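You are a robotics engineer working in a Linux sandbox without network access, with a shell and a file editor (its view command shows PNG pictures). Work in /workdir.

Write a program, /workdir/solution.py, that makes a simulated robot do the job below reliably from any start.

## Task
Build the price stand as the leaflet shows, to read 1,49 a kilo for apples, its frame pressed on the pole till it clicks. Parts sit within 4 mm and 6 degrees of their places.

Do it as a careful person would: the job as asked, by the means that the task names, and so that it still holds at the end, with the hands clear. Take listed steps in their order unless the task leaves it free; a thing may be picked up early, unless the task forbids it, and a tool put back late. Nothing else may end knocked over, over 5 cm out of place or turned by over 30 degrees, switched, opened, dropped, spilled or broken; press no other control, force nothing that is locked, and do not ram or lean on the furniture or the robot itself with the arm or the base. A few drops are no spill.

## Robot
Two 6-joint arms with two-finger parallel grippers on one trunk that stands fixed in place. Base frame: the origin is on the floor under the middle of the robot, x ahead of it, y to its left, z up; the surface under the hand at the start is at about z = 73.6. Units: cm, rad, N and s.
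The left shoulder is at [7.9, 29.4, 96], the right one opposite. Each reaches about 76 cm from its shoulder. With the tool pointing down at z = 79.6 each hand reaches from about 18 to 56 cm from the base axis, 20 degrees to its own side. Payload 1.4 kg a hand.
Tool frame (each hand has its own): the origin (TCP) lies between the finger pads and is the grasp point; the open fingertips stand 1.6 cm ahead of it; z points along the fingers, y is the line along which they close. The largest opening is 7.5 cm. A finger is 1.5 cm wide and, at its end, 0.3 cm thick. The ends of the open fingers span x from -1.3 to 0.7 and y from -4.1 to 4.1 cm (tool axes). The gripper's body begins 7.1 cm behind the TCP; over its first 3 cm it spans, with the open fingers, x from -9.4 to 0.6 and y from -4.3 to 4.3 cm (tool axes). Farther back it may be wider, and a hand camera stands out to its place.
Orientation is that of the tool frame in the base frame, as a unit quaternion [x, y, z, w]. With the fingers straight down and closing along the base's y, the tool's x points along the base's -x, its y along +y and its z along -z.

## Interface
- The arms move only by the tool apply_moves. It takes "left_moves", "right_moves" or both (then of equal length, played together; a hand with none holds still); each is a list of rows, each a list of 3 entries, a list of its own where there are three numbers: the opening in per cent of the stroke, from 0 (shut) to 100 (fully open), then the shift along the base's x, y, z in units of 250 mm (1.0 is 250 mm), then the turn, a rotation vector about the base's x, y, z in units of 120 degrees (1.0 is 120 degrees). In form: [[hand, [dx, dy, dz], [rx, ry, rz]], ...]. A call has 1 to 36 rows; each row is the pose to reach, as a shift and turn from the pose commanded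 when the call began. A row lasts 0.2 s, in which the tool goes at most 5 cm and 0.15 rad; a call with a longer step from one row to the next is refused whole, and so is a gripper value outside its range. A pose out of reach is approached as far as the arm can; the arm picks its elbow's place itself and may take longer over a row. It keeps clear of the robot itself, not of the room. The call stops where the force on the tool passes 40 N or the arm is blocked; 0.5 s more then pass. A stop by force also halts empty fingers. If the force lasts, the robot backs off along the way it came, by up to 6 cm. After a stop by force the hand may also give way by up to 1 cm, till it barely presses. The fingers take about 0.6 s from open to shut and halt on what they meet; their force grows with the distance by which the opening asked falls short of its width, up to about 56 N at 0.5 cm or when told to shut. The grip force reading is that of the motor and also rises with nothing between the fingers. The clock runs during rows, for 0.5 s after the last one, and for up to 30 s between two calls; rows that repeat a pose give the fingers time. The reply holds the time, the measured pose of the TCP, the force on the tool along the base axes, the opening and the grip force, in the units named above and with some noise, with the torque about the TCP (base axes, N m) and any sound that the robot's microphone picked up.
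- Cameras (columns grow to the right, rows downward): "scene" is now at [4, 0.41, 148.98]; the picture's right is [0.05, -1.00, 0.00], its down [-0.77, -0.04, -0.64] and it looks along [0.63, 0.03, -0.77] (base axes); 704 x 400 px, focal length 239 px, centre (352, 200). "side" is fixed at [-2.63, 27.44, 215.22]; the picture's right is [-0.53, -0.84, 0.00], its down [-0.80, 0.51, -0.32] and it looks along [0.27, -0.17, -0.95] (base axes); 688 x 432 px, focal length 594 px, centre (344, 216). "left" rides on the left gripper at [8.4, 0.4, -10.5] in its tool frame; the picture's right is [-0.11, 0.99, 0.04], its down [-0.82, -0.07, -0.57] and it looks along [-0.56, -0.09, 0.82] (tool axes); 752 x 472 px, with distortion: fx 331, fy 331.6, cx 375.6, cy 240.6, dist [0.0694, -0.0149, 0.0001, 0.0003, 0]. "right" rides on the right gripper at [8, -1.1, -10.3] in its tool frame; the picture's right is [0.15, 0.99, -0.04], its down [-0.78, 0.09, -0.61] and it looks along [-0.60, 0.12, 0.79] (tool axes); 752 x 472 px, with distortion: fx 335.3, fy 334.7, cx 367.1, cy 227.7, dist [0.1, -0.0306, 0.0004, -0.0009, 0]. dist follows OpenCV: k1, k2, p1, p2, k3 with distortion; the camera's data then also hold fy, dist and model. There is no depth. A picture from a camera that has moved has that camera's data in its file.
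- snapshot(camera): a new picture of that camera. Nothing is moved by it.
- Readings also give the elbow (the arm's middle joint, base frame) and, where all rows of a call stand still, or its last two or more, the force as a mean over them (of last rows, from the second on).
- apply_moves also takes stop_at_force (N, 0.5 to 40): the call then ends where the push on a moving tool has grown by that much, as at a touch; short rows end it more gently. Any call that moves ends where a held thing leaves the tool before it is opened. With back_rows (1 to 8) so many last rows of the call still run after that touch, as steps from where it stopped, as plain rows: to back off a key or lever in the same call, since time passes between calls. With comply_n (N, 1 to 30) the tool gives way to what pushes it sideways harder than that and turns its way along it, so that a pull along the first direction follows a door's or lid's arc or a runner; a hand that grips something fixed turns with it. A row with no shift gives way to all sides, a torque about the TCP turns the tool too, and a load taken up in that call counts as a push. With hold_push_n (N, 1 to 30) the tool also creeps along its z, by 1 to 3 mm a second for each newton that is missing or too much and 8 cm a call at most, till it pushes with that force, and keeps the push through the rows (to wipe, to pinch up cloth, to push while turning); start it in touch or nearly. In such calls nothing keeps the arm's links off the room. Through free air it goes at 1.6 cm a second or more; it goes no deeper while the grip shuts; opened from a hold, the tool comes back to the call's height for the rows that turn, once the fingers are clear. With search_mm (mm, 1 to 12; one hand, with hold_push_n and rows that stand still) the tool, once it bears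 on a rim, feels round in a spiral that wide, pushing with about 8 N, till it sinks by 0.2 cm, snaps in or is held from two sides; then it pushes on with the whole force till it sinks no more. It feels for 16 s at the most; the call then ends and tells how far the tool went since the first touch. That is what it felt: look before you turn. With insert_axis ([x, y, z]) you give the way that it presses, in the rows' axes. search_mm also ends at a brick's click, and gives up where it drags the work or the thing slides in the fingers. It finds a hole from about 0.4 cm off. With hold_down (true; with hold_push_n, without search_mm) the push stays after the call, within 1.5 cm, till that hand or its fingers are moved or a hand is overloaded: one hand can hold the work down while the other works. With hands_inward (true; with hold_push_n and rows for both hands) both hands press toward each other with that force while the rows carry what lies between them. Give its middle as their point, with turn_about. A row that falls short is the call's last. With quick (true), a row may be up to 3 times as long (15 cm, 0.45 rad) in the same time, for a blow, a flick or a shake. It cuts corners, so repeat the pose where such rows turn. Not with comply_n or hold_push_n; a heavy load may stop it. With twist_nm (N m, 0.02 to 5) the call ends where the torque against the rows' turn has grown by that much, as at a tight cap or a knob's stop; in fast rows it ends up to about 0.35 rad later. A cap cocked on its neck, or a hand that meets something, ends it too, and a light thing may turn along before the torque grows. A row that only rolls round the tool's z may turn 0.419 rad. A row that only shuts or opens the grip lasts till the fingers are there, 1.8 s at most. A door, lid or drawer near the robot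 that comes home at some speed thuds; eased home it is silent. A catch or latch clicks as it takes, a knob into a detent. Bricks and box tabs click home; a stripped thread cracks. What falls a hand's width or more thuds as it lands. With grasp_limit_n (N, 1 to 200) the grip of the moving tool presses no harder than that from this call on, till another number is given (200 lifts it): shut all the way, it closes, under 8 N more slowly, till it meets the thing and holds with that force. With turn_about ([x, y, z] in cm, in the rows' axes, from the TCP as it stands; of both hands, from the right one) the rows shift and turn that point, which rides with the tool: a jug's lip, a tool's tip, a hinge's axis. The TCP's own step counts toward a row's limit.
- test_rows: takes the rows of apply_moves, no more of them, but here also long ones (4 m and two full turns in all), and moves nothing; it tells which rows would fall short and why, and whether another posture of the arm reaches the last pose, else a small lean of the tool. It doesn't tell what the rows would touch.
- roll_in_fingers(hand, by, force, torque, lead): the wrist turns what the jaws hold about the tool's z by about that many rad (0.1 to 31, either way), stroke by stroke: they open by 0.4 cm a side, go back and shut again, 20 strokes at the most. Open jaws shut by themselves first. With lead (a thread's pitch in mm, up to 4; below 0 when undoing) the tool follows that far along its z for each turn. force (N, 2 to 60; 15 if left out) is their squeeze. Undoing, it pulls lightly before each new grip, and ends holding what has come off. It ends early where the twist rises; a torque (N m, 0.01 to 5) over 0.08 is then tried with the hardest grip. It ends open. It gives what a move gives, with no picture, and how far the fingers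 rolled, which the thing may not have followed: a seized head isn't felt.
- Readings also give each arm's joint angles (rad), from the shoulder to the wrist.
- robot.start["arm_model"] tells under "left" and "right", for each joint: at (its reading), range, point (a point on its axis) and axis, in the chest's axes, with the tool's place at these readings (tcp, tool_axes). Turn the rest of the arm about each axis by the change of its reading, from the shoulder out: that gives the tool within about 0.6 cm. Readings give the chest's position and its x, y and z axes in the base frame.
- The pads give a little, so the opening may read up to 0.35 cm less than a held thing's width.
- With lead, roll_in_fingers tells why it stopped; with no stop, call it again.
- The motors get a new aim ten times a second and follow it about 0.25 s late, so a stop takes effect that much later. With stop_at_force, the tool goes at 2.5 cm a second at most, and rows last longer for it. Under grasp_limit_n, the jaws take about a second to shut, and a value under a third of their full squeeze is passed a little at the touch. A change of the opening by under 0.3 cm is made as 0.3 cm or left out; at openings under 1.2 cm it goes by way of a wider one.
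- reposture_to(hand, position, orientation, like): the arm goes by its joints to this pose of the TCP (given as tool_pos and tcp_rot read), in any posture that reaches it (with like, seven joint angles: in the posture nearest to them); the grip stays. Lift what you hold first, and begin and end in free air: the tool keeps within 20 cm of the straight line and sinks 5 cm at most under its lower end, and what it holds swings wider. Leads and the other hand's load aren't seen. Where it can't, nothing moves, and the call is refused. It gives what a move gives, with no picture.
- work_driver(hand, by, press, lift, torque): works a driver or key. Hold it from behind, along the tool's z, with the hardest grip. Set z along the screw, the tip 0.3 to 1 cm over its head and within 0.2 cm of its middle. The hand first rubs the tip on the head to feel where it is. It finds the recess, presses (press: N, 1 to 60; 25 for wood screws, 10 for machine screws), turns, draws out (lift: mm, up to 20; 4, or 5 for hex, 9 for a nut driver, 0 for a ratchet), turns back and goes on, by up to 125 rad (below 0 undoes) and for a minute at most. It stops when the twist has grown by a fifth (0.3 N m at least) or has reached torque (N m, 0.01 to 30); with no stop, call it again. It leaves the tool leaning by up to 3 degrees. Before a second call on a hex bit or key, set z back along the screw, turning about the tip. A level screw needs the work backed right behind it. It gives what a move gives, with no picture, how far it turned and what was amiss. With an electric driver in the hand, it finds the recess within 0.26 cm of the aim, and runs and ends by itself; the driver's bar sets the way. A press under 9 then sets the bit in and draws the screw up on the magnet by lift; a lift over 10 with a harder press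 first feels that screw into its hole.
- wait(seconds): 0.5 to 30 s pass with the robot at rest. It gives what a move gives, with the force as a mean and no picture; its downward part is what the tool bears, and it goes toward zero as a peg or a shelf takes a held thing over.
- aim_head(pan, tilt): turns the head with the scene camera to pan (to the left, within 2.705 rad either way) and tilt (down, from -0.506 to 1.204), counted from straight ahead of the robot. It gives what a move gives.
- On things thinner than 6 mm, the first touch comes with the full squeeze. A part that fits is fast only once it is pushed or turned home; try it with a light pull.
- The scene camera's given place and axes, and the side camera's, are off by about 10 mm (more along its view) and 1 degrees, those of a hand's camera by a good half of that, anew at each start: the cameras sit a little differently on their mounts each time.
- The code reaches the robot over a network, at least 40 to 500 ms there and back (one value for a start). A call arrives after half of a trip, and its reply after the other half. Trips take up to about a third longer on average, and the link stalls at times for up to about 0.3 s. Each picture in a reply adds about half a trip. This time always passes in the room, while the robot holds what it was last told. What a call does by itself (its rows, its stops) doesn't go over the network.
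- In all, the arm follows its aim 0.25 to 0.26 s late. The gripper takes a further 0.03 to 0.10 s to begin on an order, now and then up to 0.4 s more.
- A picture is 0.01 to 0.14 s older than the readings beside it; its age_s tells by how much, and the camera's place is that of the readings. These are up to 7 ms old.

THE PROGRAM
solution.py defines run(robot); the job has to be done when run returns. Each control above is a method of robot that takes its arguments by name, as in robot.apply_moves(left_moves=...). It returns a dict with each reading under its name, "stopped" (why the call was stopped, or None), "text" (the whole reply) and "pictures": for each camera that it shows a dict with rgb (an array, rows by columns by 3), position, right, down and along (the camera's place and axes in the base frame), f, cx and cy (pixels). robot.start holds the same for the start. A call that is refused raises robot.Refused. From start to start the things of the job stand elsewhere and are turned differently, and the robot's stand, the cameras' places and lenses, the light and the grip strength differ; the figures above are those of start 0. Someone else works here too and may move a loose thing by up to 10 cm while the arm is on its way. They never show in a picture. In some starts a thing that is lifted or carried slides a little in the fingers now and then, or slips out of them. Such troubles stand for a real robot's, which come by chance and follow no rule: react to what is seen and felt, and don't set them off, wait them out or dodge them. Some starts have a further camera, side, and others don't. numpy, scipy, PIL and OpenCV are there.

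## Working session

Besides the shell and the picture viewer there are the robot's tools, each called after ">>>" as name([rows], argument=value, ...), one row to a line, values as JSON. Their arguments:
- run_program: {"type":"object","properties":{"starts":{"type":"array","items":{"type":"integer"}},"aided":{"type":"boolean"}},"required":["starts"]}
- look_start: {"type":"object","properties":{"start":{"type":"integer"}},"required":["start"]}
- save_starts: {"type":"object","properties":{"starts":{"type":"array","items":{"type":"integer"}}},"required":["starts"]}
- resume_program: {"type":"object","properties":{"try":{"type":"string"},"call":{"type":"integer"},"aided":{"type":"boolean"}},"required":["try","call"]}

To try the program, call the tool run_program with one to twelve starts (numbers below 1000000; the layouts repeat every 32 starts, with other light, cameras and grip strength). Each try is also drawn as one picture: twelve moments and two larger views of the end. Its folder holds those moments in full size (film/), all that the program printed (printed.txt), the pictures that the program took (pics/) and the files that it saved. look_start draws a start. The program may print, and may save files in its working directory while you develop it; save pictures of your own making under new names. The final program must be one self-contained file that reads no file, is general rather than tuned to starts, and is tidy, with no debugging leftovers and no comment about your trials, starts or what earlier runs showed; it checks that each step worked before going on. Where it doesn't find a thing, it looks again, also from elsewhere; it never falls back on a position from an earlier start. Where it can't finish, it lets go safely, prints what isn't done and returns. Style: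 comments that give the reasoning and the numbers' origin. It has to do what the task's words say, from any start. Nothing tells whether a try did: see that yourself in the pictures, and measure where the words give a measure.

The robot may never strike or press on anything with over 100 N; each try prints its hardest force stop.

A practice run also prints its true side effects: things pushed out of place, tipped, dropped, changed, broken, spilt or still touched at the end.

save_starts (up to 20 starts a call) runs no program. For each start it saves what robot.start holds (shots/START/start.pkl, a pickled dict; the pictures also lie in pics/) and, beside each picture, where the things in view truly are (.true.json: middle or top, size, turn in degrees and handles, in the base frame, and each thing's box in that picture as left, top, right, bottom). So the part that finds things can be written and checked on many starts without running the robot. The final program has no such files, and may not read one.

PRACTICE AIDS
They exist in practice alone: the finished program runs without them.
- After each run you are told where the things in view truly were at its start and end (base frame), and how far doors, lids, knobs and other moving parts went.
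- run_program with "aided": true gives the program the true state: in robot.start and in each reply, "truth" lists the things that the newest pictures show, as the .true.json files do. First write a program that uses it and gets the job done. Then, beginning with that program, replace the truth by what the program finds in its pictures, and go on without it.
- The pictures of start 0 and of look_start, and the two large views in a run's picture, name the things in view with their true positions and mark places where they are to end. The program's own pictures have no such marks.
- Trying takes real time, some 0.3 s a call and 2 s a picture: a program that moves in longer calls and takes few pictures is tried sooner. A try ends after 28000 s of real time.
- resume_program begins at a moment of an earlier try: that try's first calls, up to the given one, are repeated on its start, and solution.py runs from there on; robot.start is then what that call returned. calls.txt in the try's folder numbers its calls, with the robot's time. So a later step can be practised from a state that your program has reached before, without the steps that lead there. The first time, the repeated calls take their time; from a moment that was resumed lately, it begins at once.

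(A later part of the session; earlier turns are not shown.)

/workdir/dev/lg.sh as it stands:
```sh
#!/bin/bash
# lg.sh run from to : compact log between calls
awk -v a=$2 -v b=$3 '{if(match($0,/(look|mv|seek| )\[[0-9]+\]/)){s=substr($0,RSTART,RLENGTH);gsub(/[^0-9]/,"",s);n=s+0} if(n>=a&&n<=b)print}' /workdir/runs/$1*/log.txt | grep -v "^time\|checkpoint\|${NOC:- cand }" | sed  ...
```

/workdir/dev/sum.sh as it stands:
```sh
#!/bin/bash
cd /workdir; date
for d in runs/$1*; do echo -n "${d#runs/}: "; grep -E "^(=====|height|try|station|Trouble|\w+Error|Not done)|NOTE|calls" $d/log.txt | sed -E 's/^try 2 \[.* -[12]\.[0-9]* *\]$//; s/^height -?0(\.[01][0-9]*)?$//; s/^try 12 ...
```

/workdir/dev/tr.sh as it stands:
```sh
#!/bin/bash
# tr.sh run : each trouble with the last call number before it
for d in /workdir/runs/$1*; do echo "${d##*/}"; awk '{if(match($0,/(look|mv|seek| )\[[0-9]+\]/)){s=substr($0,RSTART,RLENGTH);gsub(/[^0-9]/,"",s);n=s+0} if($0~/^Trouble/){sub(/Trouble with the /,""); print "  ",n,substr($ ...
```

>>> run_program(starts=[844,876,908,912,944,843,824,940])

```text
start 844: the program ran to its end; ended at 813 s after 324 calls; force stops 0; side effects: none; picture: runs/085_start844/film.png
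truly, at the start (base frame, cm): price stand foot middle [45.6, -2.8, 75.2], turned -3.0 degrees; square pole middle [51.3, 16.9, 78.9], turned -84.0 degrees; figure one tile middle [52.9, -36.3, 77.5], turned -79.0 degrees; figure four tile middle [60.9, -34.7, 77.5], turned -79.0 degrees; figure nine tile middle [50.1, -21.9, 77.5], turned -79.0 degrees; kilo tile middle [58.4, -20.3, 77.5], turned -79.0 degrees; apple card middle [56.1, 31.4, 80.9], turned -91.0 degrees; price frame middle [65.5, 22.9, 74.7], turned 92.0 degrees; parts board middle [51.5, 28.4, 75.3], turned -91.0 degrees; figure seven tile middle [51.5, -29.1, 77.5], turned -79.0 degrees
truly, at the end (base frame, cm): price stand foot middle [35.1, -1.3, 75.2], turned 65.0 degrees; square pole middle [35.0, -1.3, 78.7], turned -116.0 degrees; figure one tile middle [28.5, 1.3, 87.3], turned -26.0 degrees; figure four tile middle [32.7, -0.7, 87.3], turned -26.0 degrees; figure nine tile middle [36.9, -2.8, 87.3], turned -26.0 degrees; kilo tile middle [41.1, -4.8, 87.3], turned -26.0 degrees; apple card middle [35.3, -1.0, 90.7], turned -26.0 degrees; price frame middle [35.0, -1.3, 85.3], turned -26.0 degrees; figure seven tile middle [51.4, -29.1, 77.5], turned -79.0 degrees; parts board middle [51.5, 28.4, 75.3], turned -91.0 degrees

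start 876: the program ran to its end; ended at 932 s after 330 calls; force stops 0; side effects: none; picture: runs/085_start876/film.png
truly, at the start (base frame, cm): price stand foot middle [45.6, -2.8, 75.2], turned -3.0 degrees; square pole middle [51.3, 16.9, 78.9], turned -84.0 degrees; figure one tile middle [52.9, -36.3, 77.5], turned -79.0 degrees; figure four tile middle [60.9, -34.7, 77.5], turned -79.0 degrees; figure nine tile middle [50.1, -21.9, 77.5], turned -79.0 degrees; kilo tile middle [58.4, -20.3, 77.5], turned -79.0 degrees; apple card middle [56.1, 31.4, 80.9], turned -91.0 degrees; price frame middle [65.5, 22.9, 74.7], turned 92.0 degrees; figure seven tile middle [51.5, -29.1, 77.5], turned -79.0 degrees; parts board middle [51.5, 28.4, 75.3], turned -91.0 degrees; tile rack middle [55.6, -28.3, 75.0], turned -79.0 degrees
truly, at the end (base frame, cm): price stand foot middle [32.9, -1.0, 75.2], turned 85.0 degrees; square pole middle [32.9, -1.0, 78.7], turned 173.0 degrees; figure one tile middle [25.9, -0.7, 87.3], turned -6.0 degrees; figure four tile middle [30.5, -1.2, 87.3], turned -7.0 degrees; figure nine tile middle [35.2, -1.7, 87.3], turned -7.0 degrees; kilo tile middle [39.8, -2.3, 87.3], turned -6.0 degrees; apple card middle [33.0, -0.5, 90.7], turned -6.0 degrees; price frame middle [32.9, -1.0, 85.3], turned -6.0 degrees; figure seven tile middle [51.4, -29.1, 77.5], turned -79.0 degrees; parts board middle [51.5, 28.4, 75.3], turned -91.0 degrees

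start 908: the program ran to its end; ended at 1082 s after 407 calls; force stops 0; side effects: none; picture: runs/085_start908/film.png
truly, at the start (base frame, cm): price stand foot middle [45.6, -2.8, 75.2], turned -3.0 degrees; square pole middle [51.3, 16.9, 78.9], turned -84.0 degrees; figure one tile middle [52.9, -36.3, 77.5], turned -79.0 degrees; figure four tile middle [60.9, -34.7, 77.5], turned -79.0 degrees; figure nine tile middle [50.1, -21.9, 77.5], turned -79.0 degrees; kilo tile middle [58.4, -20.3, 77.5], turned -79.0 degrees; apple card middle [56.1, 31.4, 80.9], turned -91.0 degrees; price frame middle [65.5, 22.9, 74.7], turned 92.0 degrees; figure seven tile middle [51.5, -29.1, 77.5], turned -79.0 degrees; tile rack middle [55.6, -28.3, 75.0], turned -79.0 degrees; figure six tile middle [59.8, -27.5, 77.5], turned -79.0 degrees; parts board middle [51.5, 28.4, 75.3], turned -91.0 degrees
truly, at the end (base frame, cm): price stand foot middle [34.1, -0.6, 75.2], turned -5.0 degrees; square pole middle [34.1, -0.6, 78.7], turned 176.0 degrees; figure one tile middle [27.1, -0.6, 87.3], turned -4.0 degrees; figure four tile middle [31.7, -0.9, 87.3], turned -4.0 degrees; figure nine tile middle [36.4, -1.3, 87.3], turned -4.0 degrees; kilo tile middle [41.2, -1.7, 87.3], turned -4.0 degrees; apple card middle [34.2, -0.4, 90.7], turned -4.0 degrees; price frame middle [34.1, -0.6, 85.3], turned -4.0 degrees; figure seven tile middle [50.6, -29.3, 77.5], turned -79.0 degrees; parts board middle [51.5, 28.4, 75.3], turned -91.0 degrees

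start 912: the program ran to its end; ended at 809 s after 330 calls; force stops 0; side effects: none; picture: runs/085_start912/film.png
truly, at the start (base frame, cm): price stand foot middle [44.6, 1.5, 75.5], turned -135.0 degrees; square pole middle [44.4, 16.5, 79.5], turned -99.0 degrees; figure one tile middle [37.8, -29.1, 78.0], turned -127.0 degrees; figure four tile middle [44.5, -34.2, 78.0], turned -127.0 degrees; figure nine tile middle [47.0, -16.5, 78.0], turned -127.0 degrees; kilo tile middle [54.1, -21.9, 78.0], turned -127.0 degrees; apple card middle [50.3, 31.6, 81.7], turned -94.0 degrees; price frame middle [57.7, 24.5, 75.0], turned 87.0 degrees; figure seven tile middle [42.3, -22.8, 78.0], turned -127.0 degrees; tile rack middle [45.9, -25.4, 75.3], turned -127.0 degrees; figure six tile middle [49.4, -28.1, 78.0], turned -127.0 degrees; parts board middle [45.2, 28.7, 75.6], turned -94.0 degrees
truly, at the end (base frame, cm): price stand foot middle [28.8, 0.0, 75.5], turned -175.0 degrees; square pole middle [28.8, 0.0, 79.3], turned -174.0 degrees; figure one tile middle [27.4, 7.4, 88.4], turned -84.0 degrees; figure four tile middle [27.9, 2.5, 88.4], turned -84.0 degrees; figure nine tile middle [28.5, -2.5, 88.4], turned -84.0 degrees; kilo tile middle [29.0, -7.4, 88.4], turned -84.0 degrees; apple card middle [29.0, 0.0, 92.1], turned -84.0 degrees; price frame middle [28.8, 0.0, 86.3], turned -84.0 degrees; parts board middle [45.2, 28.7, 75.6], turned -94.0 degrees; figure six tile middle [49.4, -28.1, 78.0], turned -127.0 degrees; figure seven tile middle [42.5, -22.9, 78.0], turned -127.0 degrees; tile rack middle [45.9, -25.5, 75.3], turned -127.0 degrees

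start 944: the program ran to its end; ended at 777 s after 323 calls; force stops 0; side effects: none; picture: runs/085_start944/film.png
truly, at the start (base frame, cm): price stand foot middle [44.6, 1.5, 75.5], turned -135.0 degrees; square pole middle [44.4, 16.5, 79.5], turned -99.0 degrees; figure one tile middle [37.8, -29.1, 78.0], turned -127.0 degrees; figure four tile middle [44.5, -34.2, 78.0], turned -127.0 degrees; figure nine tile middle [47.0, -16.5, 78.0], turned -127.0 degrees; kilo tile middle [54.1, -21.9, 78.0], turned -127.0 degrees; apple card middle [50.3, 31.6, 81.7], turned -94.0 degrees; price frame middle [57.7, 24.5, 75.0], turned 87.0 degrees; figure seven tile middle [42.3, -22.8, 78.0], turned -127.0 degrees; tile rack middle [45.9, -25.4, 75.3], turned -127.0 degrees; figure six tile middle [49.4, -28.1, 78.0], turned -127.0 degrees; parts board middle [45.2, 28.7, 75.6], turned -94.0 degrees
truly, at the end (base frame, cm): price stand foot middle [30.7, -0.3, 75.5], turned -135.0 degrees; square pole middle [30.7, -0.3, 79.3], turned -135.0 degrees; figure one tile middle [25.0, 4.6, 88.4], turned -45.0 degrees; figure four tile middle [28.6, 1.1, 88.4], turned -45.0 degrees; figure nine tile middle [32.1, -2.4, 88.4], turned -45.0 degrees; kilo tile middle [35.6, -5.9, 88.4], turned -45.0 degrees; apple card middle [31.0, -0.1, 92.1], turned -45.0 degrees; price frame middle [30.7, -0.3, 86.3], turned -45.0 degrees; parts board middle [45.2, 28.7, 75.6], turned -94.0 degrees; figure six tile middle [49.2, -27.9, 78.0], turned -126.0 degrees; figure seven tile middle [42.3, -22.8, 78.0], turned -127.0 degrees; tile rack middle [45.8, -25.4, 75.3], turned -126.0 degrees

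start 843: the program ran to its end; ended at 913 s after 378 calls; force stops 0; side effects: none; picture: runs/085_start843/film.png
truly, at the start (base frame, cm): price stand foot middle [51.1, 1.1, 75.6], turned 175.0 degrees; square pole middle [45.7, 14.6, 79.2], turned -81.0 degrees; figure one tile middle [40.0, -31.7, 77.9], turned -78.0 degrees; figure four tile middle [47.6, -30.1, 77.9], turned -78.0 degrees; figure nine tile middle [44.7, -16.5, 77.9], turned -78.0 degrees; kilo tile middle [38.1, -16.8, 77.9], turned -72.0 degrees; apple card middle [49.9, 28.4, 81.1], turned -89.0 degrees; price frame middle [73.9, 31.8, 75.2], turned 93.0 degrees; figure seven tile middle [38.6, -24.9, 77.9], turned -78.0 degrees; figure six tile middle [46.2, -23.3, 77.9], turned -78.0 degrees; tile rack middle [42.5, -24.0, 75.5], turned -78.0 degrees; parts board middle [45.6, 25.5, 75.7], turned -89.0 degrees; leaflet middle [73.4, -9.3, 87.4], turned -88.0 degrees
truly, at the end (base frame, cm): price stand foot middle [30.8, 1.4, 75.6], turned 65.0 degrees; square pole middle [30.8, 1.4, 79.0], turned -25.0 degrees; figure one tile middle [24.6, 3.8, 87.1], turned -25.0 degrees; figure four tile middle [28.6, 1.9, 87.1], turned -25.0 degrees; figure nine tile middle [32.5, 0.0, 87.1], turned -25.0 degrees; kilo tile middle [36.5, -1.9, 87.1], turned -25.0 degrees; apple card middle [30.9, 1.8, 90.4], turned -25.0 degrees; price frame middle [30.8, 1.4, 85.2], turned -25.0 degrees; figure seven tile middle [39.1, -24.8, 77.9], turned -77.0 degrees; parts board middle [45.7, 25.5, 75.7], turned -89.0 degrees

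start 824: the program ran to its end; ended at 831 s after 324 calls; force stops 0; side effects: none; picture: runs/085_start824/film.png
truly, at the start (base frame, cm): price stand foot middle [49.3, 7.1, 74.8], turned 40.0 degrees; square pole middle [41.5, 25.1, 78.5], turned 80.0 degrees; figure one tile middle [43.4, -22.7, 77.1], turned -88.0 degrees; figure four tile middle [51.1, -22.5, 77.1], turned -88.0 degrees; figure nine tile middle [43.0, -8.4, 77.1], turned -88.0 degrees; kilo tile middle [50.7, -8.2, 77.1], turned -88.0 degrees; apple card middle [48.4, 38.3, 80.5], turned -100.0 degrees; price frame middle [65.9, 20.9, 74.3], turned 92.0 degrees; figure seven tile middle [43.2, -15.6, 77.1], turned -88.0 degrees; figure six tile middle [50.9, -15.3, 77.1], turned -88.0 degrees; tile rack middle [47.1, -15.5, 74.6], turned -88.0 degrees; parts board middle [43.5, 36.2, 74.9], turned -100.0 degrees
truly, at the end (base frame, cm): price stand foot middle [32.1, 10.3, 74.8], turned -6.0 degrees; square pole middle [32.1, 10.2, 78.3], turned 83.0 degrees; figure one tile middle [25.2, 10.6, 86.7], turned -7.0 degrees; figure four tile middle [29.7, 10.0, 86.7], turned -7.0 degrees; figure nine tile middle [34.2, 9.5, 86.7], turned -7.0 degrees; kilo tile middle [38.9, 8.9, 86.7], turned -7.0 degrees; apple card middle [32.1, 10.6, 90.0], turned -7.0 degrees; price frame middle [32.1, 10.2, 84.7], turned -7.0 degrees; parts board middle [43.5, 36.2, 74.9], turned -100.0 degrees

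start 940: the program ran to its end; ended at 560 s after 135 calls; force stops 0; side effects: none; picture: runs/085_start940/film.png
truly, at the start (base frame, cm): price stand foot middle [45.6, -2.8, 75.2], turned -3.0 degrees; square pole middle [51.3, 16.9, 78.9], turned -84.0 degrees; figure one tile middle [52.9, -36.3, 77.5], turned -79.0 degrees; figure four tile middle [60.9, -34.7, 77.5], turned -79.0 degrees; figure nine tile middle [50.1, -21.9, 77.5], turned -79.0 degrees; kilo tile middle [58.4, -20.3, 77.5], turned -79.0 degrees; apple card middle [56.1, 31.4, 80.9], turned -91.0 degrees; price frame middle [65.5, 22.9, 74.7], turned 92.0 degrees; parts board middle [51.5, 28.4, 75.3], turned -91.0 degrees; figure seven tile middle [51.5, -29.1, 77.5], turned -79.0 degrees; tile rack middle [55.6, -28.3, 75.0], turned -79.0 degrees
truly, at the end (base frame, cm): price stand foot middle [36.1, 0.4, 75.2], turned -24.0 degrees; square pole middle [36.2, 0.4, 78.7], turned -114.0 degrees; figure one tile middle [52.9, -36.3, 77.5], turned -79.0 degrees; figure four tile middle [60.9, -34.7, 77.5], turned -79.0 degrees; figure nine tile middle [50.1, -21.9, 77.5], turned -79.0 degrees; kilo tile middle [58.4, -20.3, 77.5], turned -79.0 degrees; apple card middle [56.1, 31.4, 80.9], turned -91.0 degrees; price frame middle [65.5, 22.9, 74.7], turned 92.0 degrees; figure seven tile middle [51.5, -29.1, 77.5], turned -79.0 degrees; parts board middle [51.5, 28.4, 75.3], turned -91.0 degrees
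```

```bash
cd /workdir; dev/sum.sh 085; dev/tr.sh 085
```

```text
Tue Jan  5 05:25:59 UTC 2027
085_start824: |su |fo |po |fr |on |fo |ni |ki try 2 [-0.26 -0.08 0.2 ] |ca |ch time 1540 calls 324 
085_start843: |su |fo |po |fr |on |fo |ni |ki ! the tile kilo can't be seen where expected |ki |ca |ch time 1615 calls 378 
085_start844: |su |fo |po |fr ! no hand can reach the frame |fr |on |fo |ni |ki |ca |ch time 1372 calls 324 
085_start876: |su |fo ! the foot can't be seen where expected |fo |po |fr ! no hand can reach the frame |fr |on |fo |ni |ki |ca |ch time 1541 calls 330 
085_start908: |su |fo ! the foot can't change hands |fo ! the foot can't change hands |fo ! the foot can't change hands |fo |po try 2 [-0.11 0.69 -0.02] |fr ! the frame can't be seen where expected |fr ! no hand can reach the frame |fr try 2 [-0.23 0.15 -0.04] try 2 [ 0.2 0.01 -0.91] |on |fo |ni |ki |ca |ch time 1814 calls 407 
085_start912: |su |fo |po |fr try 17 |on |fo |ni |ki |ca height -0.32 |ch time 1437 calls 330 
085_start940: |su |fo |po try 2 [ 0.02 -0.01 -0.99] |fr ! no hand can reach the frame |fr ! no hand can reach the frame |fr ! no hand can reach the frame |fr ! no hand can reach the frame |fr ! no hand can reach the frame |fr ! no hand can reach the frame |fr ! the frame can't be seen where expected |fr ! no hand can reach the frame |fr ! the frame can't be seen where expected Not done: frame, tile one, tile four, tile nine, tile kilo, card, check time 821 calls 135 
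085_start944: |su |fo |po |fr |on |fo |ni |ki |ca |ch time 1369 calls 323 
085_start824
085_start843
   241 tile kilo: the tile kilo can't be seen where expected
085_start844
   73 frame: no hand can reach the frame
085_start876
   13 foot: the foot can't be seen where expected
   84 frame: no hand can reach the frame
085_start908
   27 foot: the foot can't change hands
   32 foot: the foot can't change hands
   35 foot: the foot can't change hands
   123 frame: the frame can't be seen where expected
   133 frame: no hand can reach the frame
085_start912
085_start940
   67 frame: no hand can reach the frame
   76 frame: no hand can reach the frame
   84 frame: no hand can reach the frame
   92 frame: no hand can reach the frame
   99 frame: no hand can reach the frame
   109 frame: no hand can reach the frame
   118 frame: the frame can't be seen where expected
   123 frame: no hand can reach the frame
   133 frame: the frame can't be seen where expected
085_start944
```

```bash
cd /workdir; dev/lg.sh 085_start940 64 100 200; echo ======; dev/lg.sh 085_start844 64 100 200
```

```text
 mv[65] l trace 5.0 miss [0.0 -0.0 -0.0] F [2.4, -1.0, -1.4]
 look[67] l+r S[0.6] foot:0.90/0.8 pole:0.74/0.6 dl[0.1 0.1 0.0 -0.1 0.1 0.1] dr[-0.0 -0.0 -0.0 0.0 -0.0 0.0] d_pole[0.0 0.0 -0.0 0.1 -0.1 -0.5]
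height -0.03
===== frame
Trouble with the frame: no hand can reach the frame
===== frame
 mv[68] l trace 5.0 miss [0.0 -0.0 -0.0] F [2.4, -2.5, 0.1]
 mv[69] l travel 53.6 miss [0.0 0.0 -0.0] F [0.3, 0.3, -1.1]
 mv[70] r travel 44.2 miss [-0.0 0.1 -0.0] F [-2.5, 3.0, -3.2]
 seek[72] foot scene True 0.8s table
 seek[72] board scene True 1.1s table
 seek[72] rack scene True 1.7s table
 seek[72] frame scene True 0.8s table
 mv[73] l travel 54.2 miss [0.4 -0.1 -0.0] F [-1.5, 0.5, 0.7]
 look[74] l S[0.61, 0.6] foot:0.0 board:0.6 rack:0.0 dl[0.1 0.1 -0.3 0.0 -0.8 0.5]
 seek[74] frame left True 0.9s table
 mv[75] l travel 4.7 miss [0.1 0.1 -0.0] F [-2.0, -0.8, -0.3]
 look[76] l S[0.72, 0.3] frame:0.7 dl[0.7 -0.2 -0.4 0.1 0.8 -0.0] d_frame[0.1 -0.0 0.3 0.8 0.0 -0.5]
Trouble with the frame: no hand can reach the frame
===== frame
 mv[77] l trace 5.0 miss [0.0 -0.1 -0.0] F [5.6, -0.7, -0.3]
 mv[78] l travel 49.3 miss [0.1 0.0 0.0] F [2.8, 1.1, 1.9]
 seek[80] foot scene True 0.8s table
 seek[80] board scene True 1.0s table
 seek[80] rack scene True 1.9s table
 seek[80] frame scene True 0.8s table
 mv[81] l travel 54.3 miss [0.2 -0.4 0.8] F [-2.6, 1.2, 0.0]
 look[82] l S[0.6] foot:0.0 board:0.6 rack:0.0 dl[0.1 0.0 -0.1 -0.3 -0.1 0.5]
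 seek[82] frame left True 0.9s table
 mv[83] l travel 5.1 miss [-0.0 0.0 -0.0] F [-5.5, 0.8, -0.6]
 look[84] l S[0.74, 0.2] frame:0.7 dl[0.5 -0.2 -0.3 0.2 0.3 0.0] d_frame[0.1 -0.0 0.2 0.9 0.2 -0.5]
Trouble with the frame: no hand can reach the frame
===== frame
 mv[85] l trace 5.0 miss [-0.0 0.1 -0.3] F [5.2, -1.2, 0.2]
 mv[86] l travel 49.2 miss [0.1 0.0 0.0] F [1.7, 1.5, 1.6]
 seek[88] foot scene True 0.7s table
 seek[88] board scene True 0.9s table
 seek[88] rack scene True 1.7s table
 seek[88] frame scene True 0.7s table
 mv[89] l travel 54.3 miss [-0.1 -0.0 -0.0] F [-4.9, 2.6, 0.4]
 look[90] l S[0.6] foot:0.0 board:0.6 rack:0.0 dl[0.1 0.0 -0.1 0.3 -0.3 0.5]
 seek[90] frame left False 0.6s table
 mv[91] l travel 9.6 miss [-0.3 0.5 -0.3] F [4.0, -3.8, -0.4]
 look[92] l S[0.58, 0.5] foot:0.0 board:0.5 rack:0.0 dl[0.3 0.0 0.0 -0.7 -0.2 0.0]
 seek[92] frame left True 1.3s table
Trouble with the frame: no hand can reach the frame
===== frame
 mv[94] l travel 52.3 miss [0.1 0.1 -0.0] F [2.5, 1.8, 1.3]
 seek[96] foot scene True 0.7s table
 seek[96] board scene True 0.9s table
 seek[96] rack scene True 1.6s table
 seek[96] frame scene True 0.7s table
 mv[98] l travel 54.4 miss [-0.0 0.0 -0.1] F [-5.7, 2.3, 0.2]
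 look[99] l S[0.6] foot:0.0 board:0.6 rack:0.0 dl[0.0 0.0 -0.1 -0.0 -0.0 0.5]
 seek[99] frame left True 1.0s table
Trouble with the frame: no hand can reach the frame
===== frame
 mv[100] l travel 54.4 miss [0.0 0.1 0.0] F [2.2, 1.4, 1.7]
======
 mv[64] l grip 0.0 miss [0.0 0. -0.] F [-0.1, 0.5, -0.7] w2.54
 mv[66] l trace 5.0 miss [0.0 0.0 0.0] F [0.3, 0.1, -1.7]
 look[68] l+r S[0.6] foot:0.93/0.8 pole:0.78/0.5 dl[0.0 -0.0 -0.0 -0.0 0.2 -0.0] dr[-0.0 -0. 0.0 0.0 -0.0 0.0] d_pole[-0.0 0.0 -0.0 0.1 -0.2 -0.7]
height -0.05
===== frame
 mv[69] r travel 43.5 miss [-0.1 -0.0 -0.0] F [-1.3, 2.0, -3.0]
 mv[70] l travel 48.6 miss [-0.0 0.0 -0.0] F [-6.6, -1.1, 0.1]
 look[71] l S[0.71, 0.3] frame:0.7 dl[0.1 -0.0 -0.1 0.5 -1.4 0.5] d_frame[-0.0 -0.0 0.0 -0.1 1.0 1.5]
 mv[73] l trace 14.6 miss [-0.1 -0.2 -0.2] F [0.5, -0.6, -2.7]
Trouble with the frame: no hand can reach the frame
===== frame
 mv[74] l travel 56.4 miss [-0.0 -0.0 0.0] F [2.2, 2.5, 2.0]
 seek[76] foot scene True 2.0s table
 seek[76] board scene True 1.9s table
 seek[76] rack scene True 3.3s table
 seek[76] frame scene True 2.1s table
 mv[77] l travel 60.0 miss [-0.1 -0.0 -0.1] F [-3.7, 1.5, 0.4]
 look[78] l S[0.7] foot:0.0 board:0.7 rack:0.0 dl[0.1 0.2 -0. 0.5 -0.0 0.3]
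 seek[78] frame left True 0.9s table
 mv[79] l travel 3.7 miss [-0.1 0.1 -0.2] F [5.2, -1.1, -1.2]
 look[80] l S[0.74, 0.3] frame:0.7 dl[-0.0 0.2 0.3 0.0 -0.5 0.4] d_frame[-0.1 0.1 -0.1 0.0 0.5 0.3]
 mv[81] l trace 2.1 miss [-0.1 -0.0 -0.0] F [0.4, 1.1, 2.1]
 look[82] l S[0.7] frame:0.7 dl[-0.0 0. 0. -0.0 -0.0 -0.0] d_frame[-0.0 -0.0 -0.0 -0.0 -0.3 -0.]
 mv[83] l trace 3.5 miss [-0.0 -0.0 0.1] F [0.5, -0.8, 0.9]
 look[84] l S[0.6] frame:0.6 dl[-0.0 0.0 0.0 -0. 0.0 0.0] d_frame[-0.0 0.0 -0.0 -0.1 0.1 -0.1]
 mv[85] l grip 0.0 miss [0.0 0.1 0.0] F [0.4, 0.5, 1.0] w2.20
 mv[87] l trace 3.0 miss [0.1 -0.0 0.2] F [-0.2, -0.2, -2.6]
 look[88] l S[0.6] frame:0.7 dl[-0. -0. 0. 0. -0. -0.] d_frame[-0.0 0.0 0.0 0.3 0.3 -0.2]
 mv[89] l travel 25.5 miss [0.3 -0.0 0.5] F [3.7, -2.2, -1.4]
 look[90] l S[0.6] frame:0.6 dl[-0. -0. 0. 0. -0. -0.] d_frame[0.0 0.0 -0.0 -0.1 0.1 0.1]
 mv[91] r travel 46.4 miss [-0.1 -0.0 -0.2] F [-0.5, 0.5, 0.8]
 look[93] r+l S[0.6] frame:0.70/0.6 dr[0.0 0.1 -0.3 0.2 -0.0 -0.5] dl[0.3 0.1 -0.0 0.1 0.8 -0.4] d_frame[0.1 -0.1 -0.3 0.7 0.2 -0.3]
 mv[94] r trace 3.1 miss [0. -0.0 -0.0] F [-0.7, -1.0, 1.6]
 look[96] r+l S[0.61, 0.6] frame:0.61/0.6 dr[0.0 -0.0 0.0 0.5 -0.2 0.0] dl[-0.0 0.0 -0.0 -0.0 0.1 -0.0] d_frame[0.0 0.0 -0.0 0.2 -0.2 0.0]
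 mv[97] r trace 3.5 miss [-0.1 -0.1 0.] F [0.8, -0.6, 1.7]
 look[99] r+l S[0.51, 0.5] frame:0.55/0.6 dr[-0.0 -0.1 0.0 0.2 0.0 -0.2] dl[-0.0 -0.0 -0.0 0.0 0.0 -0.0] d_frame[-0.0 0.0 0.1 -0.1 0.2 -0.0]
 mv[100] r settle 0.2 miss [0.0 0.0 -0.2] F [1.1, -0.2, 1.3] w4.65
```

```bash
cd /workdir; for d in runs/0[6-8]*; do n=${d##*start}; if [ $((n%32)) = 12 ] || [ $((n%32)) = 16 ]; then echo -n "L$((n%32)) "; r=${d#runs/}; [ -f $d/log.txt ] && dev/sum.sh $r | tail -1 | cut -c1-250 || (echo -n "$r: "; cat $d/printed.txt | tr '\n' ' ' | cut -c1-200; echo); fi; done; cat dev/moved.py
```

```text
L12 066_start524: |su |fo |po |fr |on |fo |ni |ki |ca |ch time 1334 calls 367 
L16 067_start560: |su |fo ! the foot can't be seen where expected |fo |po try rock |fr  [93] SLIP |fr |on |fo |ni |ki |ca |ch time 1276 calls 344 
L12 073_start652: |su |fo  [22] SLIP |fo |po |fr try 17 |on |fo |ni |ki |ca height -0.26 |ch time 1385 calls 326 
L16 073_start656: |su |fo |po |fr |on |fo |ni |ki |ca height -0.24 |ch time 1223 calls 321 
L12 082_start812: The price stand is built. 

L16 082_start816: Trouble with the frame: the frame can't be seen where expected Trouble with the frame: the frame can't be seen where expected Trouble with the frame: the frame can't be seen where expected Trouble wit

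L16 083_start816: |su |fo |po |fr |on |fo |ni |ki |ca |ch time 1302 calls 377 
L16 083_start848: |su |fo |po |fr ! the frame can't be seen where expected |fr  [118] SLIP try 2 [ 0.12 0.05 -0.93] |on |fo |ni |ki |ca |ch time 1272 calls 365 
L16 083_start880: |su |fo |po |fr |on |fo |ni |ki |ca |ch time 1180 calls 317 
L16 084_start816: |fr ! the fingers didn't close on the frame as they should |fr ! the fingers didn't close on the frame as they should |fr calls 165 
L12 085_start844: |su |fo |po |fr ! no hand can reach the frame |fr |on |fo |ni |ki |ca |ch time 1372 calls 324 
L12 085_start876: |su |fo ! the foot can't be seen where expected |fo |po |fr ! no hand can reach the frame |fr |on |fo |ni |ki |ca |ch time 1541 calls 330 
L12 085_start908: |su |fo ! the foot can't change hands |fo ! the foot can't change hands |fo ! the foot can't change hands |fo |po try 2 [-0.11 0.69 -0.02] |fr ! the frame can't be seen where expected |fr ! no hand can reach the frame |fr try 2 [-0.23 0
L16 085_start912: |su |fo |po |fr try 17 |on |fo |ni |ki |ca height -0.32 |ch time 1437 calls 330 
L12 085_start940: |su |fo |po try 2 [ 0.02 -0.01 -0.99] |fr ! no hand can reach the frame |fr ! no hand can reach the frame |fr ! no hand can reach the frame |fr ! no hand can reach the frame |fr ! no hand can reach the frame |fr ! no hand can reach the 
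L16 085_start944: |su |fo |po |fr |on |fo |ni |ki |ca |ch time 1369 calls 323 
# the frame shifted by up to 10 cm after the pole is in: which grasp is chosen, and does the camera see it
import sys
exec(open('/workdir/dev/synth.py').read())
def ready(k):
    f=f'/tmp/ready{k}.pkl'
    if not os.path.exists(f):
        g=load(Job,Nobody(),W[k]);fix(g);w=g.world;g.choose_station();w.poses['foot']=g.station
        w.poses['pole']=g.station@w.at(0,0,.8);w.rests['pole']=('foot',SEATED,w.at(0,0,.8));open(f,'wb').write(dumps(g))
    return fix(load(Job,Nobody(),f))
def fix(g):
    g.__dict__.setdefault('failures',[]);g.__dict__.setdefault('choice',None);return g
def choose(g,name='frame'):
    w=g.world;G=Grasps(w,name);goals=w.poses['pole']@g.seats(name)
    for relays,g.daring in itertools.product(range(2),(0,.5,1)):
        o=g.plan(name,G,goals,relays,tries=20)
        if o: break
    else:
        t=time.time();p=g.plan_shove(name,G,goals)
        return 'shove %s %s z%s x%s %.0fs'%(p[0].side[0],p[2][:2].round(),(w.poses[name]@p[1])[:3,2].round(1),(w.poses[name]@p[1])[:3,0].round(1),time.time()-t) if p else 'NONE'
    c,arm,i=o;P=w.poses[name];pts=w.balls(name,P,0)[:,:3]+.1*UP;vis=[]
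    for b in (6,0):
        cam=P@G.lean[i]@G.tool[i]@G.back(b)[i]@arm.mount;x,y,z=apply(inv(cam),pts).T
        vis.append(np.mean(~w.hidden(cam[:3,3],pts,[name])&(abs(x)<1.1*z)&(abs(y)<.7*z)))
    return f'{c:.0f}{arm.side[0]}{"R"*relays}{"!"*int(2*g.daring)} w{G.width[i]:.1f} L{np.degrees(apart(G.lean[i],np.eye(4))[1]):.0f} v{vis[0]:.1f}/{vis[1]:.1f}'+' BLIND'*bool(min(vis)<.25)
if sys.argv[0].endswith('moved.py'):
  for k in eval(sys.argv[1]):
    g=ready(k);w=g.world;F=w.poses['frame'];r=np.random.default_rng(k);on=w.room(w.balls('frame',F),only=['board'])<.3
    out=[choose(g)];m=w.middle('frame')
    for d in ([(1.7,5.9)] if k==16 else [])+[r.uniform(3,10)*unit(r.normal(size=2)) for _ in range(40)]:
        M=shift(*d,0)@F
        if on or len(out)>6 or w.room(w.balls('frame',M),only=[n for n in w.poses if n!='frame'])<.3 or g.inland(w.balls('frame',M))<1: continue
        w.settle('frame',M);out.append('(%.0f,%.0f) '%tuple(d)+choose(g))
    print(k,m[:2].round(),'on' if on else '',' | '.join(out),flush=True)
```

```bash
cd /workdir; cat dev/synth.py | head -20; cat src/e_rig.py
```

```text
# dry runs of the planner on recombined layouts
exec(open('/workdir/dev/replay.py').read())
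W=pickle.load(open('/workdir/dev/layouts.pkl','rb'));ALL={k:load(Job,Nobody(),f).world for k,f in W.items()}
def synth(seed):
    r=np.random.default_rng(seed)
    while True:
        k=r.integers(32);g=load(Job,Nobody(),W[k]);w=g.world;w.rests['frame']=('table',LYING,None)
        def flat(M): return shift(M[0,3],M[1,3],0)@rz(yaw_of(M))
        dy=w.middle('board')[1]+w.middle('rack')[1]
        for n in ('foot','board','rack'):
            o=ALL[r.integers(32)];M=w.level(o.poses[n]);M[1,3]+=(dy-o.middle('board')[1]-o.middle('rack')[1])/2
            w.move(n,shift(*r.normal(0,1.5,2),0)@M@rz(r.normal(0,.1) if n!='foot' else r.uniform(0,7)))
        o=ALL[r.integers(32)];F=shift(0,0,w.table-o.table)@flat(w.poses['board'])@inv(flat(o.poses['board']))@o.poses['frame'];w.poses['frame']=F
        on=o.room(o.balls('frame',o.poses['frame']),only=['board'])<0.6
        if not on and w.middle('frame')[0]<w.middle('board')[0]: w.poses['frame']=turn([0,0,r.uniform(0,7)],w.middle('frame'))@F
        def gap(a,b): return w.room(w.balls(a,w.poses[a]),only=b)
        if gap('foot',['board','rack','frame'])<.8 or gap('rack',['board','frame'])<1 or not on and gap('frame',['board'])<.3: continue
        if w.middle('frame')[0]>75 or min(g.inland(w.balls(n,w.poses[n])) for n in ('foot','board','rack','frame'))<1: continue
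        if 'leaflet' in w.poses and gap('leaflet',['foot','board','rack','frame'])<1: continue
        return g,k


# ------------------------------------------------------- moving and looking
# How loosely a thing rests: standard deviations of three shifts and three turns.

ON_TABLE = (0.4, 0.4, 0.03, 0.003, 0.003, 0.03)
STANDING = (0.15, 0.15, 0.02, 0.04, 0.02, 0.04)
LYING = (0.4, 0.4, 0.4, 0.05, 0.05, 0.05)
# Between the pads, in the tool's axes: a part can only slide and turn along them.
GRIPPED = (0.3, 0.04, 0.3, 0.012, 0.06, 0.012)
HEAD_READING = vec(1, 1, 1.5, 0.02, 0.02, 0.02)
TABLE = 73.9    # the nominal height; the robot may stand 1 cm higher or lower
# Shares of matching edge points. A right fit gives 0.6 to 0.9, clutter about 0.2,
# and a fit that has slipped by one edge up to 0.45.
SURE, FOUND = 0.62, 0.48
# The finger's outline that faces the hand camera: x, thickness behind the pad, z.
FINGER_LINE = np.array([[0.92, 1.99, -5.08], [0.76, 0.62, -1.4], [0.55, 0.26, 1.53], [0.55, 0, 1.53],
                        [-0.53, 0, 1.57], [-1.8, 0, 0.15], [-4.14, 0, -3.5]])
HAND_CORNERS = np.transpose(grid([-9.4, 0.8], [-6.2, 6.2], [-10, -6.6]))
# Swung outward, the arms hide nothing of the table from the head.
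PARKED = {"left": vec(0.85, 0, 1.6, 1.2, 0, 0), "right": vec(-0.85, 0, 1.6, 1.2, 0, 0)}


class Rig:
    """Both arms, the cameras and what they have found out about the things."""

    def __init__(self, robot):
        self.robot = robot
        self.left, self.right = self.arms = Arm(robot, "left"), Arm(robot, "right")
        self.left.other, self.right.other = self.right, self.left
        self.rng = np.random.default_rng(0)
        self.world = World(1.0, TABLE)
        self.daring = 0     # how much of the spare in the arms' balls is given up
        self.choice, self.failures = [], []     # the grasp chosen last, and those that ended in a trouble
        self.head, self.head_error = None, np.eye(4)    # its camera as read, and the true one in those axes
        self.brink = vec(19, 0)     # the table's near edge; till it is seen, just before the robot's platform

    def inland(self, points):
        """How far a set of points stays on the table, from its near edge."""
        return (points[..., 0] - self.brink[0] - self.brink[1] * points[..., 1]).min(-1)

    def holder(self, name):
        return next((arm for arm in self.arms if arm.held == name), None)

    def place(self, name):
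        """A thing's pose; a held one goes with its hand."""
        for arm in self.arms:
            if arm.held:
                self.world.move(arm.held, arm.tool @ arm.in_hand)
        return self.world.poses.get(name)

    def lowest(self, name):
        return placed(self.place(name), self.world.balls(name))[:, 2].min()

    def room(self, arm, q, width=None, without=(), alone=False):
        """The least gap round the arm at these joint angles, with what it holds
        or else with an empty hand of that width. `alone` leaves the other arm out."""
        self.place(None)
        if width is None:
            # A heavy part sways and sags, so it gets a millimetre more for each newton.
            load = self.world.balls(arm.held, arm.in_hand) + [0, 0, 0, 0.15 * arm.load] if arm.held else ()
            balls, without = arm.balls(q, max(arm.width, arm.opening), load), (arm.held, *without)
        else:
            balls = arm.balls(q, width)
        balls[..., :14, 3] -= self.daring
        gap = self.world.room(balls, without)
        for upper_arm in (balls[..., :2, :], placed(shift(*SHOULDER[arm.side]), SHOULDER_BALL)):
            gap = np.minimum(gap, gap_between(upper_arm, balls[..., 9:, :]) + 1)
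        if not alone:
            other = arm.other
            gap = np.minimum(gap, arm_gap(balls, other.balls(other.q, other.width)))
        return gap

    def strain(self, arm, tools, widths, alone=True):
        """The cost of each tool pose: it grows as slack and room run out."""
        q, slack = arm.joints(tools)
        cost, near = np.full(slack.shape, np.inf), slack > -0.3 * self.daring
        if near.any():
            room = self.room(arm, q[near], np.broadcast_to(widths, slack.shape)[near], alone=alone)
            cost[near] = np.where(room > 0.1, 2 / (0.5 + slack[near]) + 0.4 / np.maximum(room, 0.1), np.inf)
        return cost

    def go(self, arm, goal):
        """Takes an arm to these joint angles on a free way."""
        route = find_route(arm.q, goal, lambda q: self.room(arm, q), self.rng)
        if route is None:
            raise Trouble(f"no free way for the {arm.side} arm")
        arm.travel(route)

    def reach(self, arm, tool):
        """Takes a tool to a pose on a free way."""
        goal, slack = arm.joints(tool)
        if slack < -0.8:
            raise Trouble(f"the {arm.side} hand can't reach that far")
        self.go(arm, goal)

    def park(self, arm):
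        if np.abs(arm.q - PARKED[arm.side]).max() > 0.2:
            self.go(arm, PARKED[arm.side])

    def hiders(self, arm, own):
        """The arm's parts as (shape, pose, margin), for its own camera or another."""
        fingers = [Solid(piece * [1, s, 1]) for piece in finger_corners(arm.width) for s in (1, -1)]
        parts = [(finger, arm.tool, 0.07 if own else 0.25) for finger in fingers] + [(Solid(HAND_CORNERS), arm.tool, 0.2)]
        return parts if own else parts + [(Balls(arm.balls(arm.q, arm.width)[:16]), np.eye(4), 0.3)]

    def face(self, arm, points, merit, distances, without=(), busy=None):
        """Takes the hand's camera to where it sees the points, if it can. `merit`
        rates the directions from the points to the camera. The other arm is left
        room to go on to the joint angles `busy`."""
        middle, other = np.mean(points, axis=0), arm.other
        azimuth, elevation, distance = grid(np.arange(24) * np.pi / 12, rad([8, 20, 32, 45, 60, 75]), distances)
        eyes = shift(*middle) @ rz(azimuth) @ ry(-elevation) @ shift(distance, 0, 0) @ ry(-np.pi / 2)
        # The fingers fill one half of the picture, so aim 17 degrees off its middle.
        tools = eyes[:, None] @ rz(np.arange(12) * np.pi / 6) @ rx(-0.29) @ inv(arm.mount)
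        q, slack = arm.joints(tools)
        self.place(None)
        hiders, score = self.hiders(other, False), np.full(slack.shape, -np.inf)
        for i in np.flatnonzero(slack.max(1) > 1):
            eye = eyes[i, :3, 3]
            score[i] = merit(unit(eye - middle)) - 2 * self.world.hidden(eye, points, without, hiders).mean() - 0.01 * distance[i]
        x, y, z = np.moveaxis(apply(inv(tools @ arm.mount), points), -1, 0)
        score -= 2 * np.mean((abs(x) > z) | (y < -0.62 * z) | (y > 0.05 * z), axis=-1)    # out of the free half
        score = np.where(slack > 1, score - 0.05 * norm(q - arm.q, axis=-1), -np.inf).ravel()
        q = q.reshape(-1, 6)[np.argsort(-score)[:np.isfinite(score).sum()]]
        q = q[arm_gap(arm.balls(q, arm.width), other.balls(other.q if busy is None else busy, STROKE)) > 3]
        for goal in q[self.room(arm, q) > 3][:12:2] if len(q) else ():
            route = find_route(arm.q, goal, lambda q: self.room(arm, q), self.rng)
            if route:
                arm.travel(route)
                return True
        return False

    def calibrate(self, arm):
        """The camera's given place in the hand is about 0.5 cm off. Its own
        fingers show the true one, which is what grasping needs. Of two pictures
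        with different backgrounds, the one that matches better is taken."""
        line, results = FINGER_LINE + [0, arm.width / 2, 0], []
        mounts = arm.given_mount @ shift(*grid(*[np.arange(-1.8, 1.81, 0.12)] * 2, np.arange(-3.2, 3.21, 0.16)))
        for view in (View(self.robot.start["pictures"][arm.side]), arm.snapshot()):
            fit = Fit()
            fit.add_view("camera", view, arm.given_mount)
            fit.tie("base", "camera", (0.4, 0.4, 0.7, 0.01, 0.01, 0.01))
            fit.add_body("fingers", Outline([line, line * [1, -1, 1]]), np.eye(4), on="base")
            likeliest = np.argsort(-fit.rate("fingers", arm.given_mount @ inv(mounts)))[:40:4]
            best_of(fit, [{"camera": M} for M in mounts[likeliest]], (8, 4, 2))
            results.append((fit.quality()[0], fit.poses["camera"]))
        quality, arm.mount = max(results, key=FIRST)
        self.note("calibrated", [r[0] for r in results], twist(inv(results[0][1]) @ results[1][1]))
        if quality < SURE:      # one finger alone gives 0.5
            raise Trouble(f"the {arm.side} camera doesn't show its fingers")

    def scene(self, names, views, without=(), margin=0.3):
        """A fit of the cameras and the named things, tied as they rest. The other
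        things only hide."""
        world, fit = self.world, Fit()
        self.place(None)
        fit.views = views
        if "scene" in views:
            fit.poses["scene"] = self.head @ self.head_error
            fit.tie("base", "scene", HEAD_READING, self.head)
        for arm in self.arms:
            fit.poses[arm.side] = arm.camera
            fit.tie("base", arm.side, arm.doubt * READING, at=inv(arm.mount))
            for own, seen_by in ((True, arm), (False, arm.other)):
                for shape, M, spare in self.hiders(arm, own):
                    fit.add_block(shape, M, spare, arm.side, [seen_by.side])
        for name, M in world.poses.items():
            if name in names:
                fit.add_body(name, world.shape(name), M)
            elif name not in without:
                fit.add_block(world.shape(name), M, margin)
        for name in names:
            parent, sigma, seat = world.rests[name]
            arm = next((arm for arm in self.arms if arm.side == parent), None)
            if arm:
                fit.tie(parent, name, GRIPPED, inv(arm.mount) @ arm.squared(), at=inv(arm.in_hand))
            elif parent in names:
                fit.tie(parent, name, sigma, seat)
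            else:
                fit.tie("base", name, sigma, world.level(world.poses[name]) if sigma is ON_TABLE else None)
        return fit

    def locate(self, fit, arms, more):
        """Finds the hands' cameras one after the other, by the resting things in
        their own pictures. A held part is left out of the onlooker's picture till
        the end, where it tells that part's direction well but not its distance."""
        views, fit.views, bodies = fit.views, {}, dict(fit.bodies)
        marks = [name for name in bodies if not self.holder(name)]
        for name in set(bodies) - set(marks):
            fit.add_body(name, self.world.shape(name), fit.poses[name], views=[self.holder(name).side])

        def moved(changes):
            return [{n: change @ fit.poses[n] for n in (v, arm.held) if n in fit.poses} for change in changes]

        for arm in sorted(arms, key=lambda arm: bool(arm.held)):
            v, doubt = arm.side, arm.doubt + more
            fit.views[v] = views[v]
            if marks:
                found = [fit.poses[v]] + search(fit, v, marks, doubt, self.rng, int(2 + 5 * doubt))
                best_of(fit, moved(found @ inv(fit.poses[v])), (7, 4, 3), marks, v)
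        fit.bodies = bodies
        if arm.held in bodies and len(arms) == 2 and doubt > 0.5:
            middle, eye = apply(fit.poses[arm.held], self.world.shape(arm.held).middle), fit.poses[arm.other.side]
            changes = [eye @ inv(M) for M in search(fit, arm.other.side, [arm.held], doubt, self.rng, 1 if marks else 16)]
            changes += [shift(*spot - middle + depth * unit(spot - eye[:3, 3])) for depth in np.linspace(-1.8, 1.8, 7)
                        for spot in [middle] + [apply(change, middle) for change in changes[:1]]]
            # Two hands on the card both see it edge-on, and then the readings are the better guide.
            best_of(fit, moved(changes), (6, 3), bodies, trust=0.012 if list(bodies) == ["card"] else 0.003)

    def fitted(self, views, names, focus, more):
        """One fit of the hands' pictures, and the share of its worst match."""
        fit = self.scene(names, views)
        self.locate(fit, [getattr(self, side) for side in views], more)
        fit.solve((5, 3, 2))
        for name in focus:
            best_of(fit, [{}] + [{name: M} for M in self.alternatives(fit, name, 3, 1 + more)], (3, 2), [name])
        # A part that shows few points, some of them faint, gets the benefit of the doubt,
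        # and so does a held one where there is nothing to see at all.
        shares = [(share * count + 15 * SURE) / (count + 15) for share, count in map(fit.quality, focus) if count > 10]
        shares += [share for share, count in (fit.quality(view=v) for v in views) if count > 20]
        return float(min(shares, default=FOUND * any(map(self.holder, focus)))), fit

    def slips(self, arm, views, names):
        """The likeliest other poses of a part between the pads: slid by up to 3.6 cm,
        and turned by up to 52 degrees. The card's only show to the onlooker, and a
        hand alone can only tell how far the pole has sunk."""
        if len(views) == 1:
            return arm.in_hand @ shift(0, 0, -np.linspace(0.8, 2.4, 5))
        fit, located = self.scene(names, views), self.fitted(views, [n for n in names if n != arm.held], (), 0.8)[1]
        fit.poses.update(located.poses)
        fit.views = {v: view for v, view in views.items() if (v, arm.held) != (arm.side, "card")}
        tool, found = fit.poses[arm.side] @ inv(arm.mount), []
        x, z, angles = grid(*[np.linspace(-3.6, 3.6, 49)] * 2, rad(range(-7, 8)))
        for angle in rad(range(-45, 46, 15)):
            fit.poses[arm.held], poses = tool @ ry(angle) @ arm.in_hand, shift(x, 0, z) @ ry(angle + angles) @ arm.in_hand
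            rates = fit.rate(arm.held, tool @ poses)
            for _ in range(4):
                i = np.argmax(rates)
                found.append((rates[i], poses[i]))
                rates[np.hypot(x - x[i], z - z[i]) < 0.7] = 0
        return [M for _, M in sorted(found, key=FIRST, reverse=True)[:6]]

    def look(self, arms, names, focus=()):
        """Fits new pictures from these hands and learns from them where the
        tools and the named things are. Those in focus may have slid a little.
        Each of them has to match, and so has each picture as a whole; if that
        isn't sure, the search is made again more widely. A held part that still
        matches badly, though in plain view, may have slipped between the pads. And from
        afar, the lying frame looks much the same with its socket on the other side."""
        views, results = {arm.side: arm.snapshot() for arm in arms}, []
        held, in_hand = arms[0].held, arms[0].in_hand
        for more in (0, 0.8):
            results.append(self.fitted(views, names, focus, more))
            if results[-1][0] > SURE:
                break
        plain = held in focus and (held == "pole" or held in ("frame", "card") and len(arms) == 2)
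        if plain and all(fit.quality(held)[0] < SURE for _, fit in results):
            for arms[0].in_hand in self.slips(arms[0], views, names):
                share, fit = self.fitted(views, names, focus, 0.4)
                # An unlikely pose has to match better.
                results.append((min(share, fit.quality(held)[0] - (SURE - FOUND)), fit))
            arms[0].in_hand = in_hand
        if "frame" in focus and self.world.rests["frame"][1] is LYING and arms[0].doubt > 0.6:
            before = self.world.poses["frame"]
            self.world.move("frame", before @ turn([0, np.pi, 0], 4.7 * self.world.scale * UP))
            share, fit = self.fitted(views, names, focus, 0.4)
            results.append((share - 0.05, fit))
            self.world.move("frame", before)
        share, fit = max(results, key=FIRST)
        self.last, self.shares = fit, [round(float(r[0]), 2) for r in results]
        if share < FOUND:
            raise Trouble(f"the {' and the '.join(focus or names)} can't be seen where expected")
        for arm in self.arms:
            arm.seen_at(fit.poses[arm.side], arm in arms and (len(arms) == 2 or names != [arm.held]))
            if arm.held in names:
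                arm.in_hand = inv(arm.tool) @ fit.poses[arm.held]
        self.world.update({name: fit.poses[name] for name in names})
        return share

    def sees(self, arms, names, focus=()):
        """A look that tells how well it matched, and 0 if it didn't."""
        try:
            return self.look(arms, names, focus)
        except Trouble:
            return 0

    def alternatives(self, fit, name, count, spread=1):
        """Other likely poses of a thing within the play of its rest. Thin parts
        have pairs of close edges, between which a local fit can slip."""
        _, _, _, weight = next(tie for tie in fit.ties if tie[1] == name)
        steps = self.rng.normal(size=(1500, 6)) * self.rng.uniform(0.3, 2.5 * spread, (1500, 1)) @ np.linalg.inv(weight).T
        poses = fit.poses[name] @ pose(Rotation.from_rotvec(steps[:, 3:]).as_matrix(), steps[:, :3])
        corners = self.world.balls(name)[:, :3]
        chosen = [fit.poses[name]]
        for M in poses[np.argsort(-fit.rate(name, poses))[:60]]:
            if len(chosen) <= count and norm(apply(np.array(chosen), corners) - apply(M, corners), axis=2).max(1).min() > 0.3:
                chosen.append(M)
        return chosen[1:]
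```

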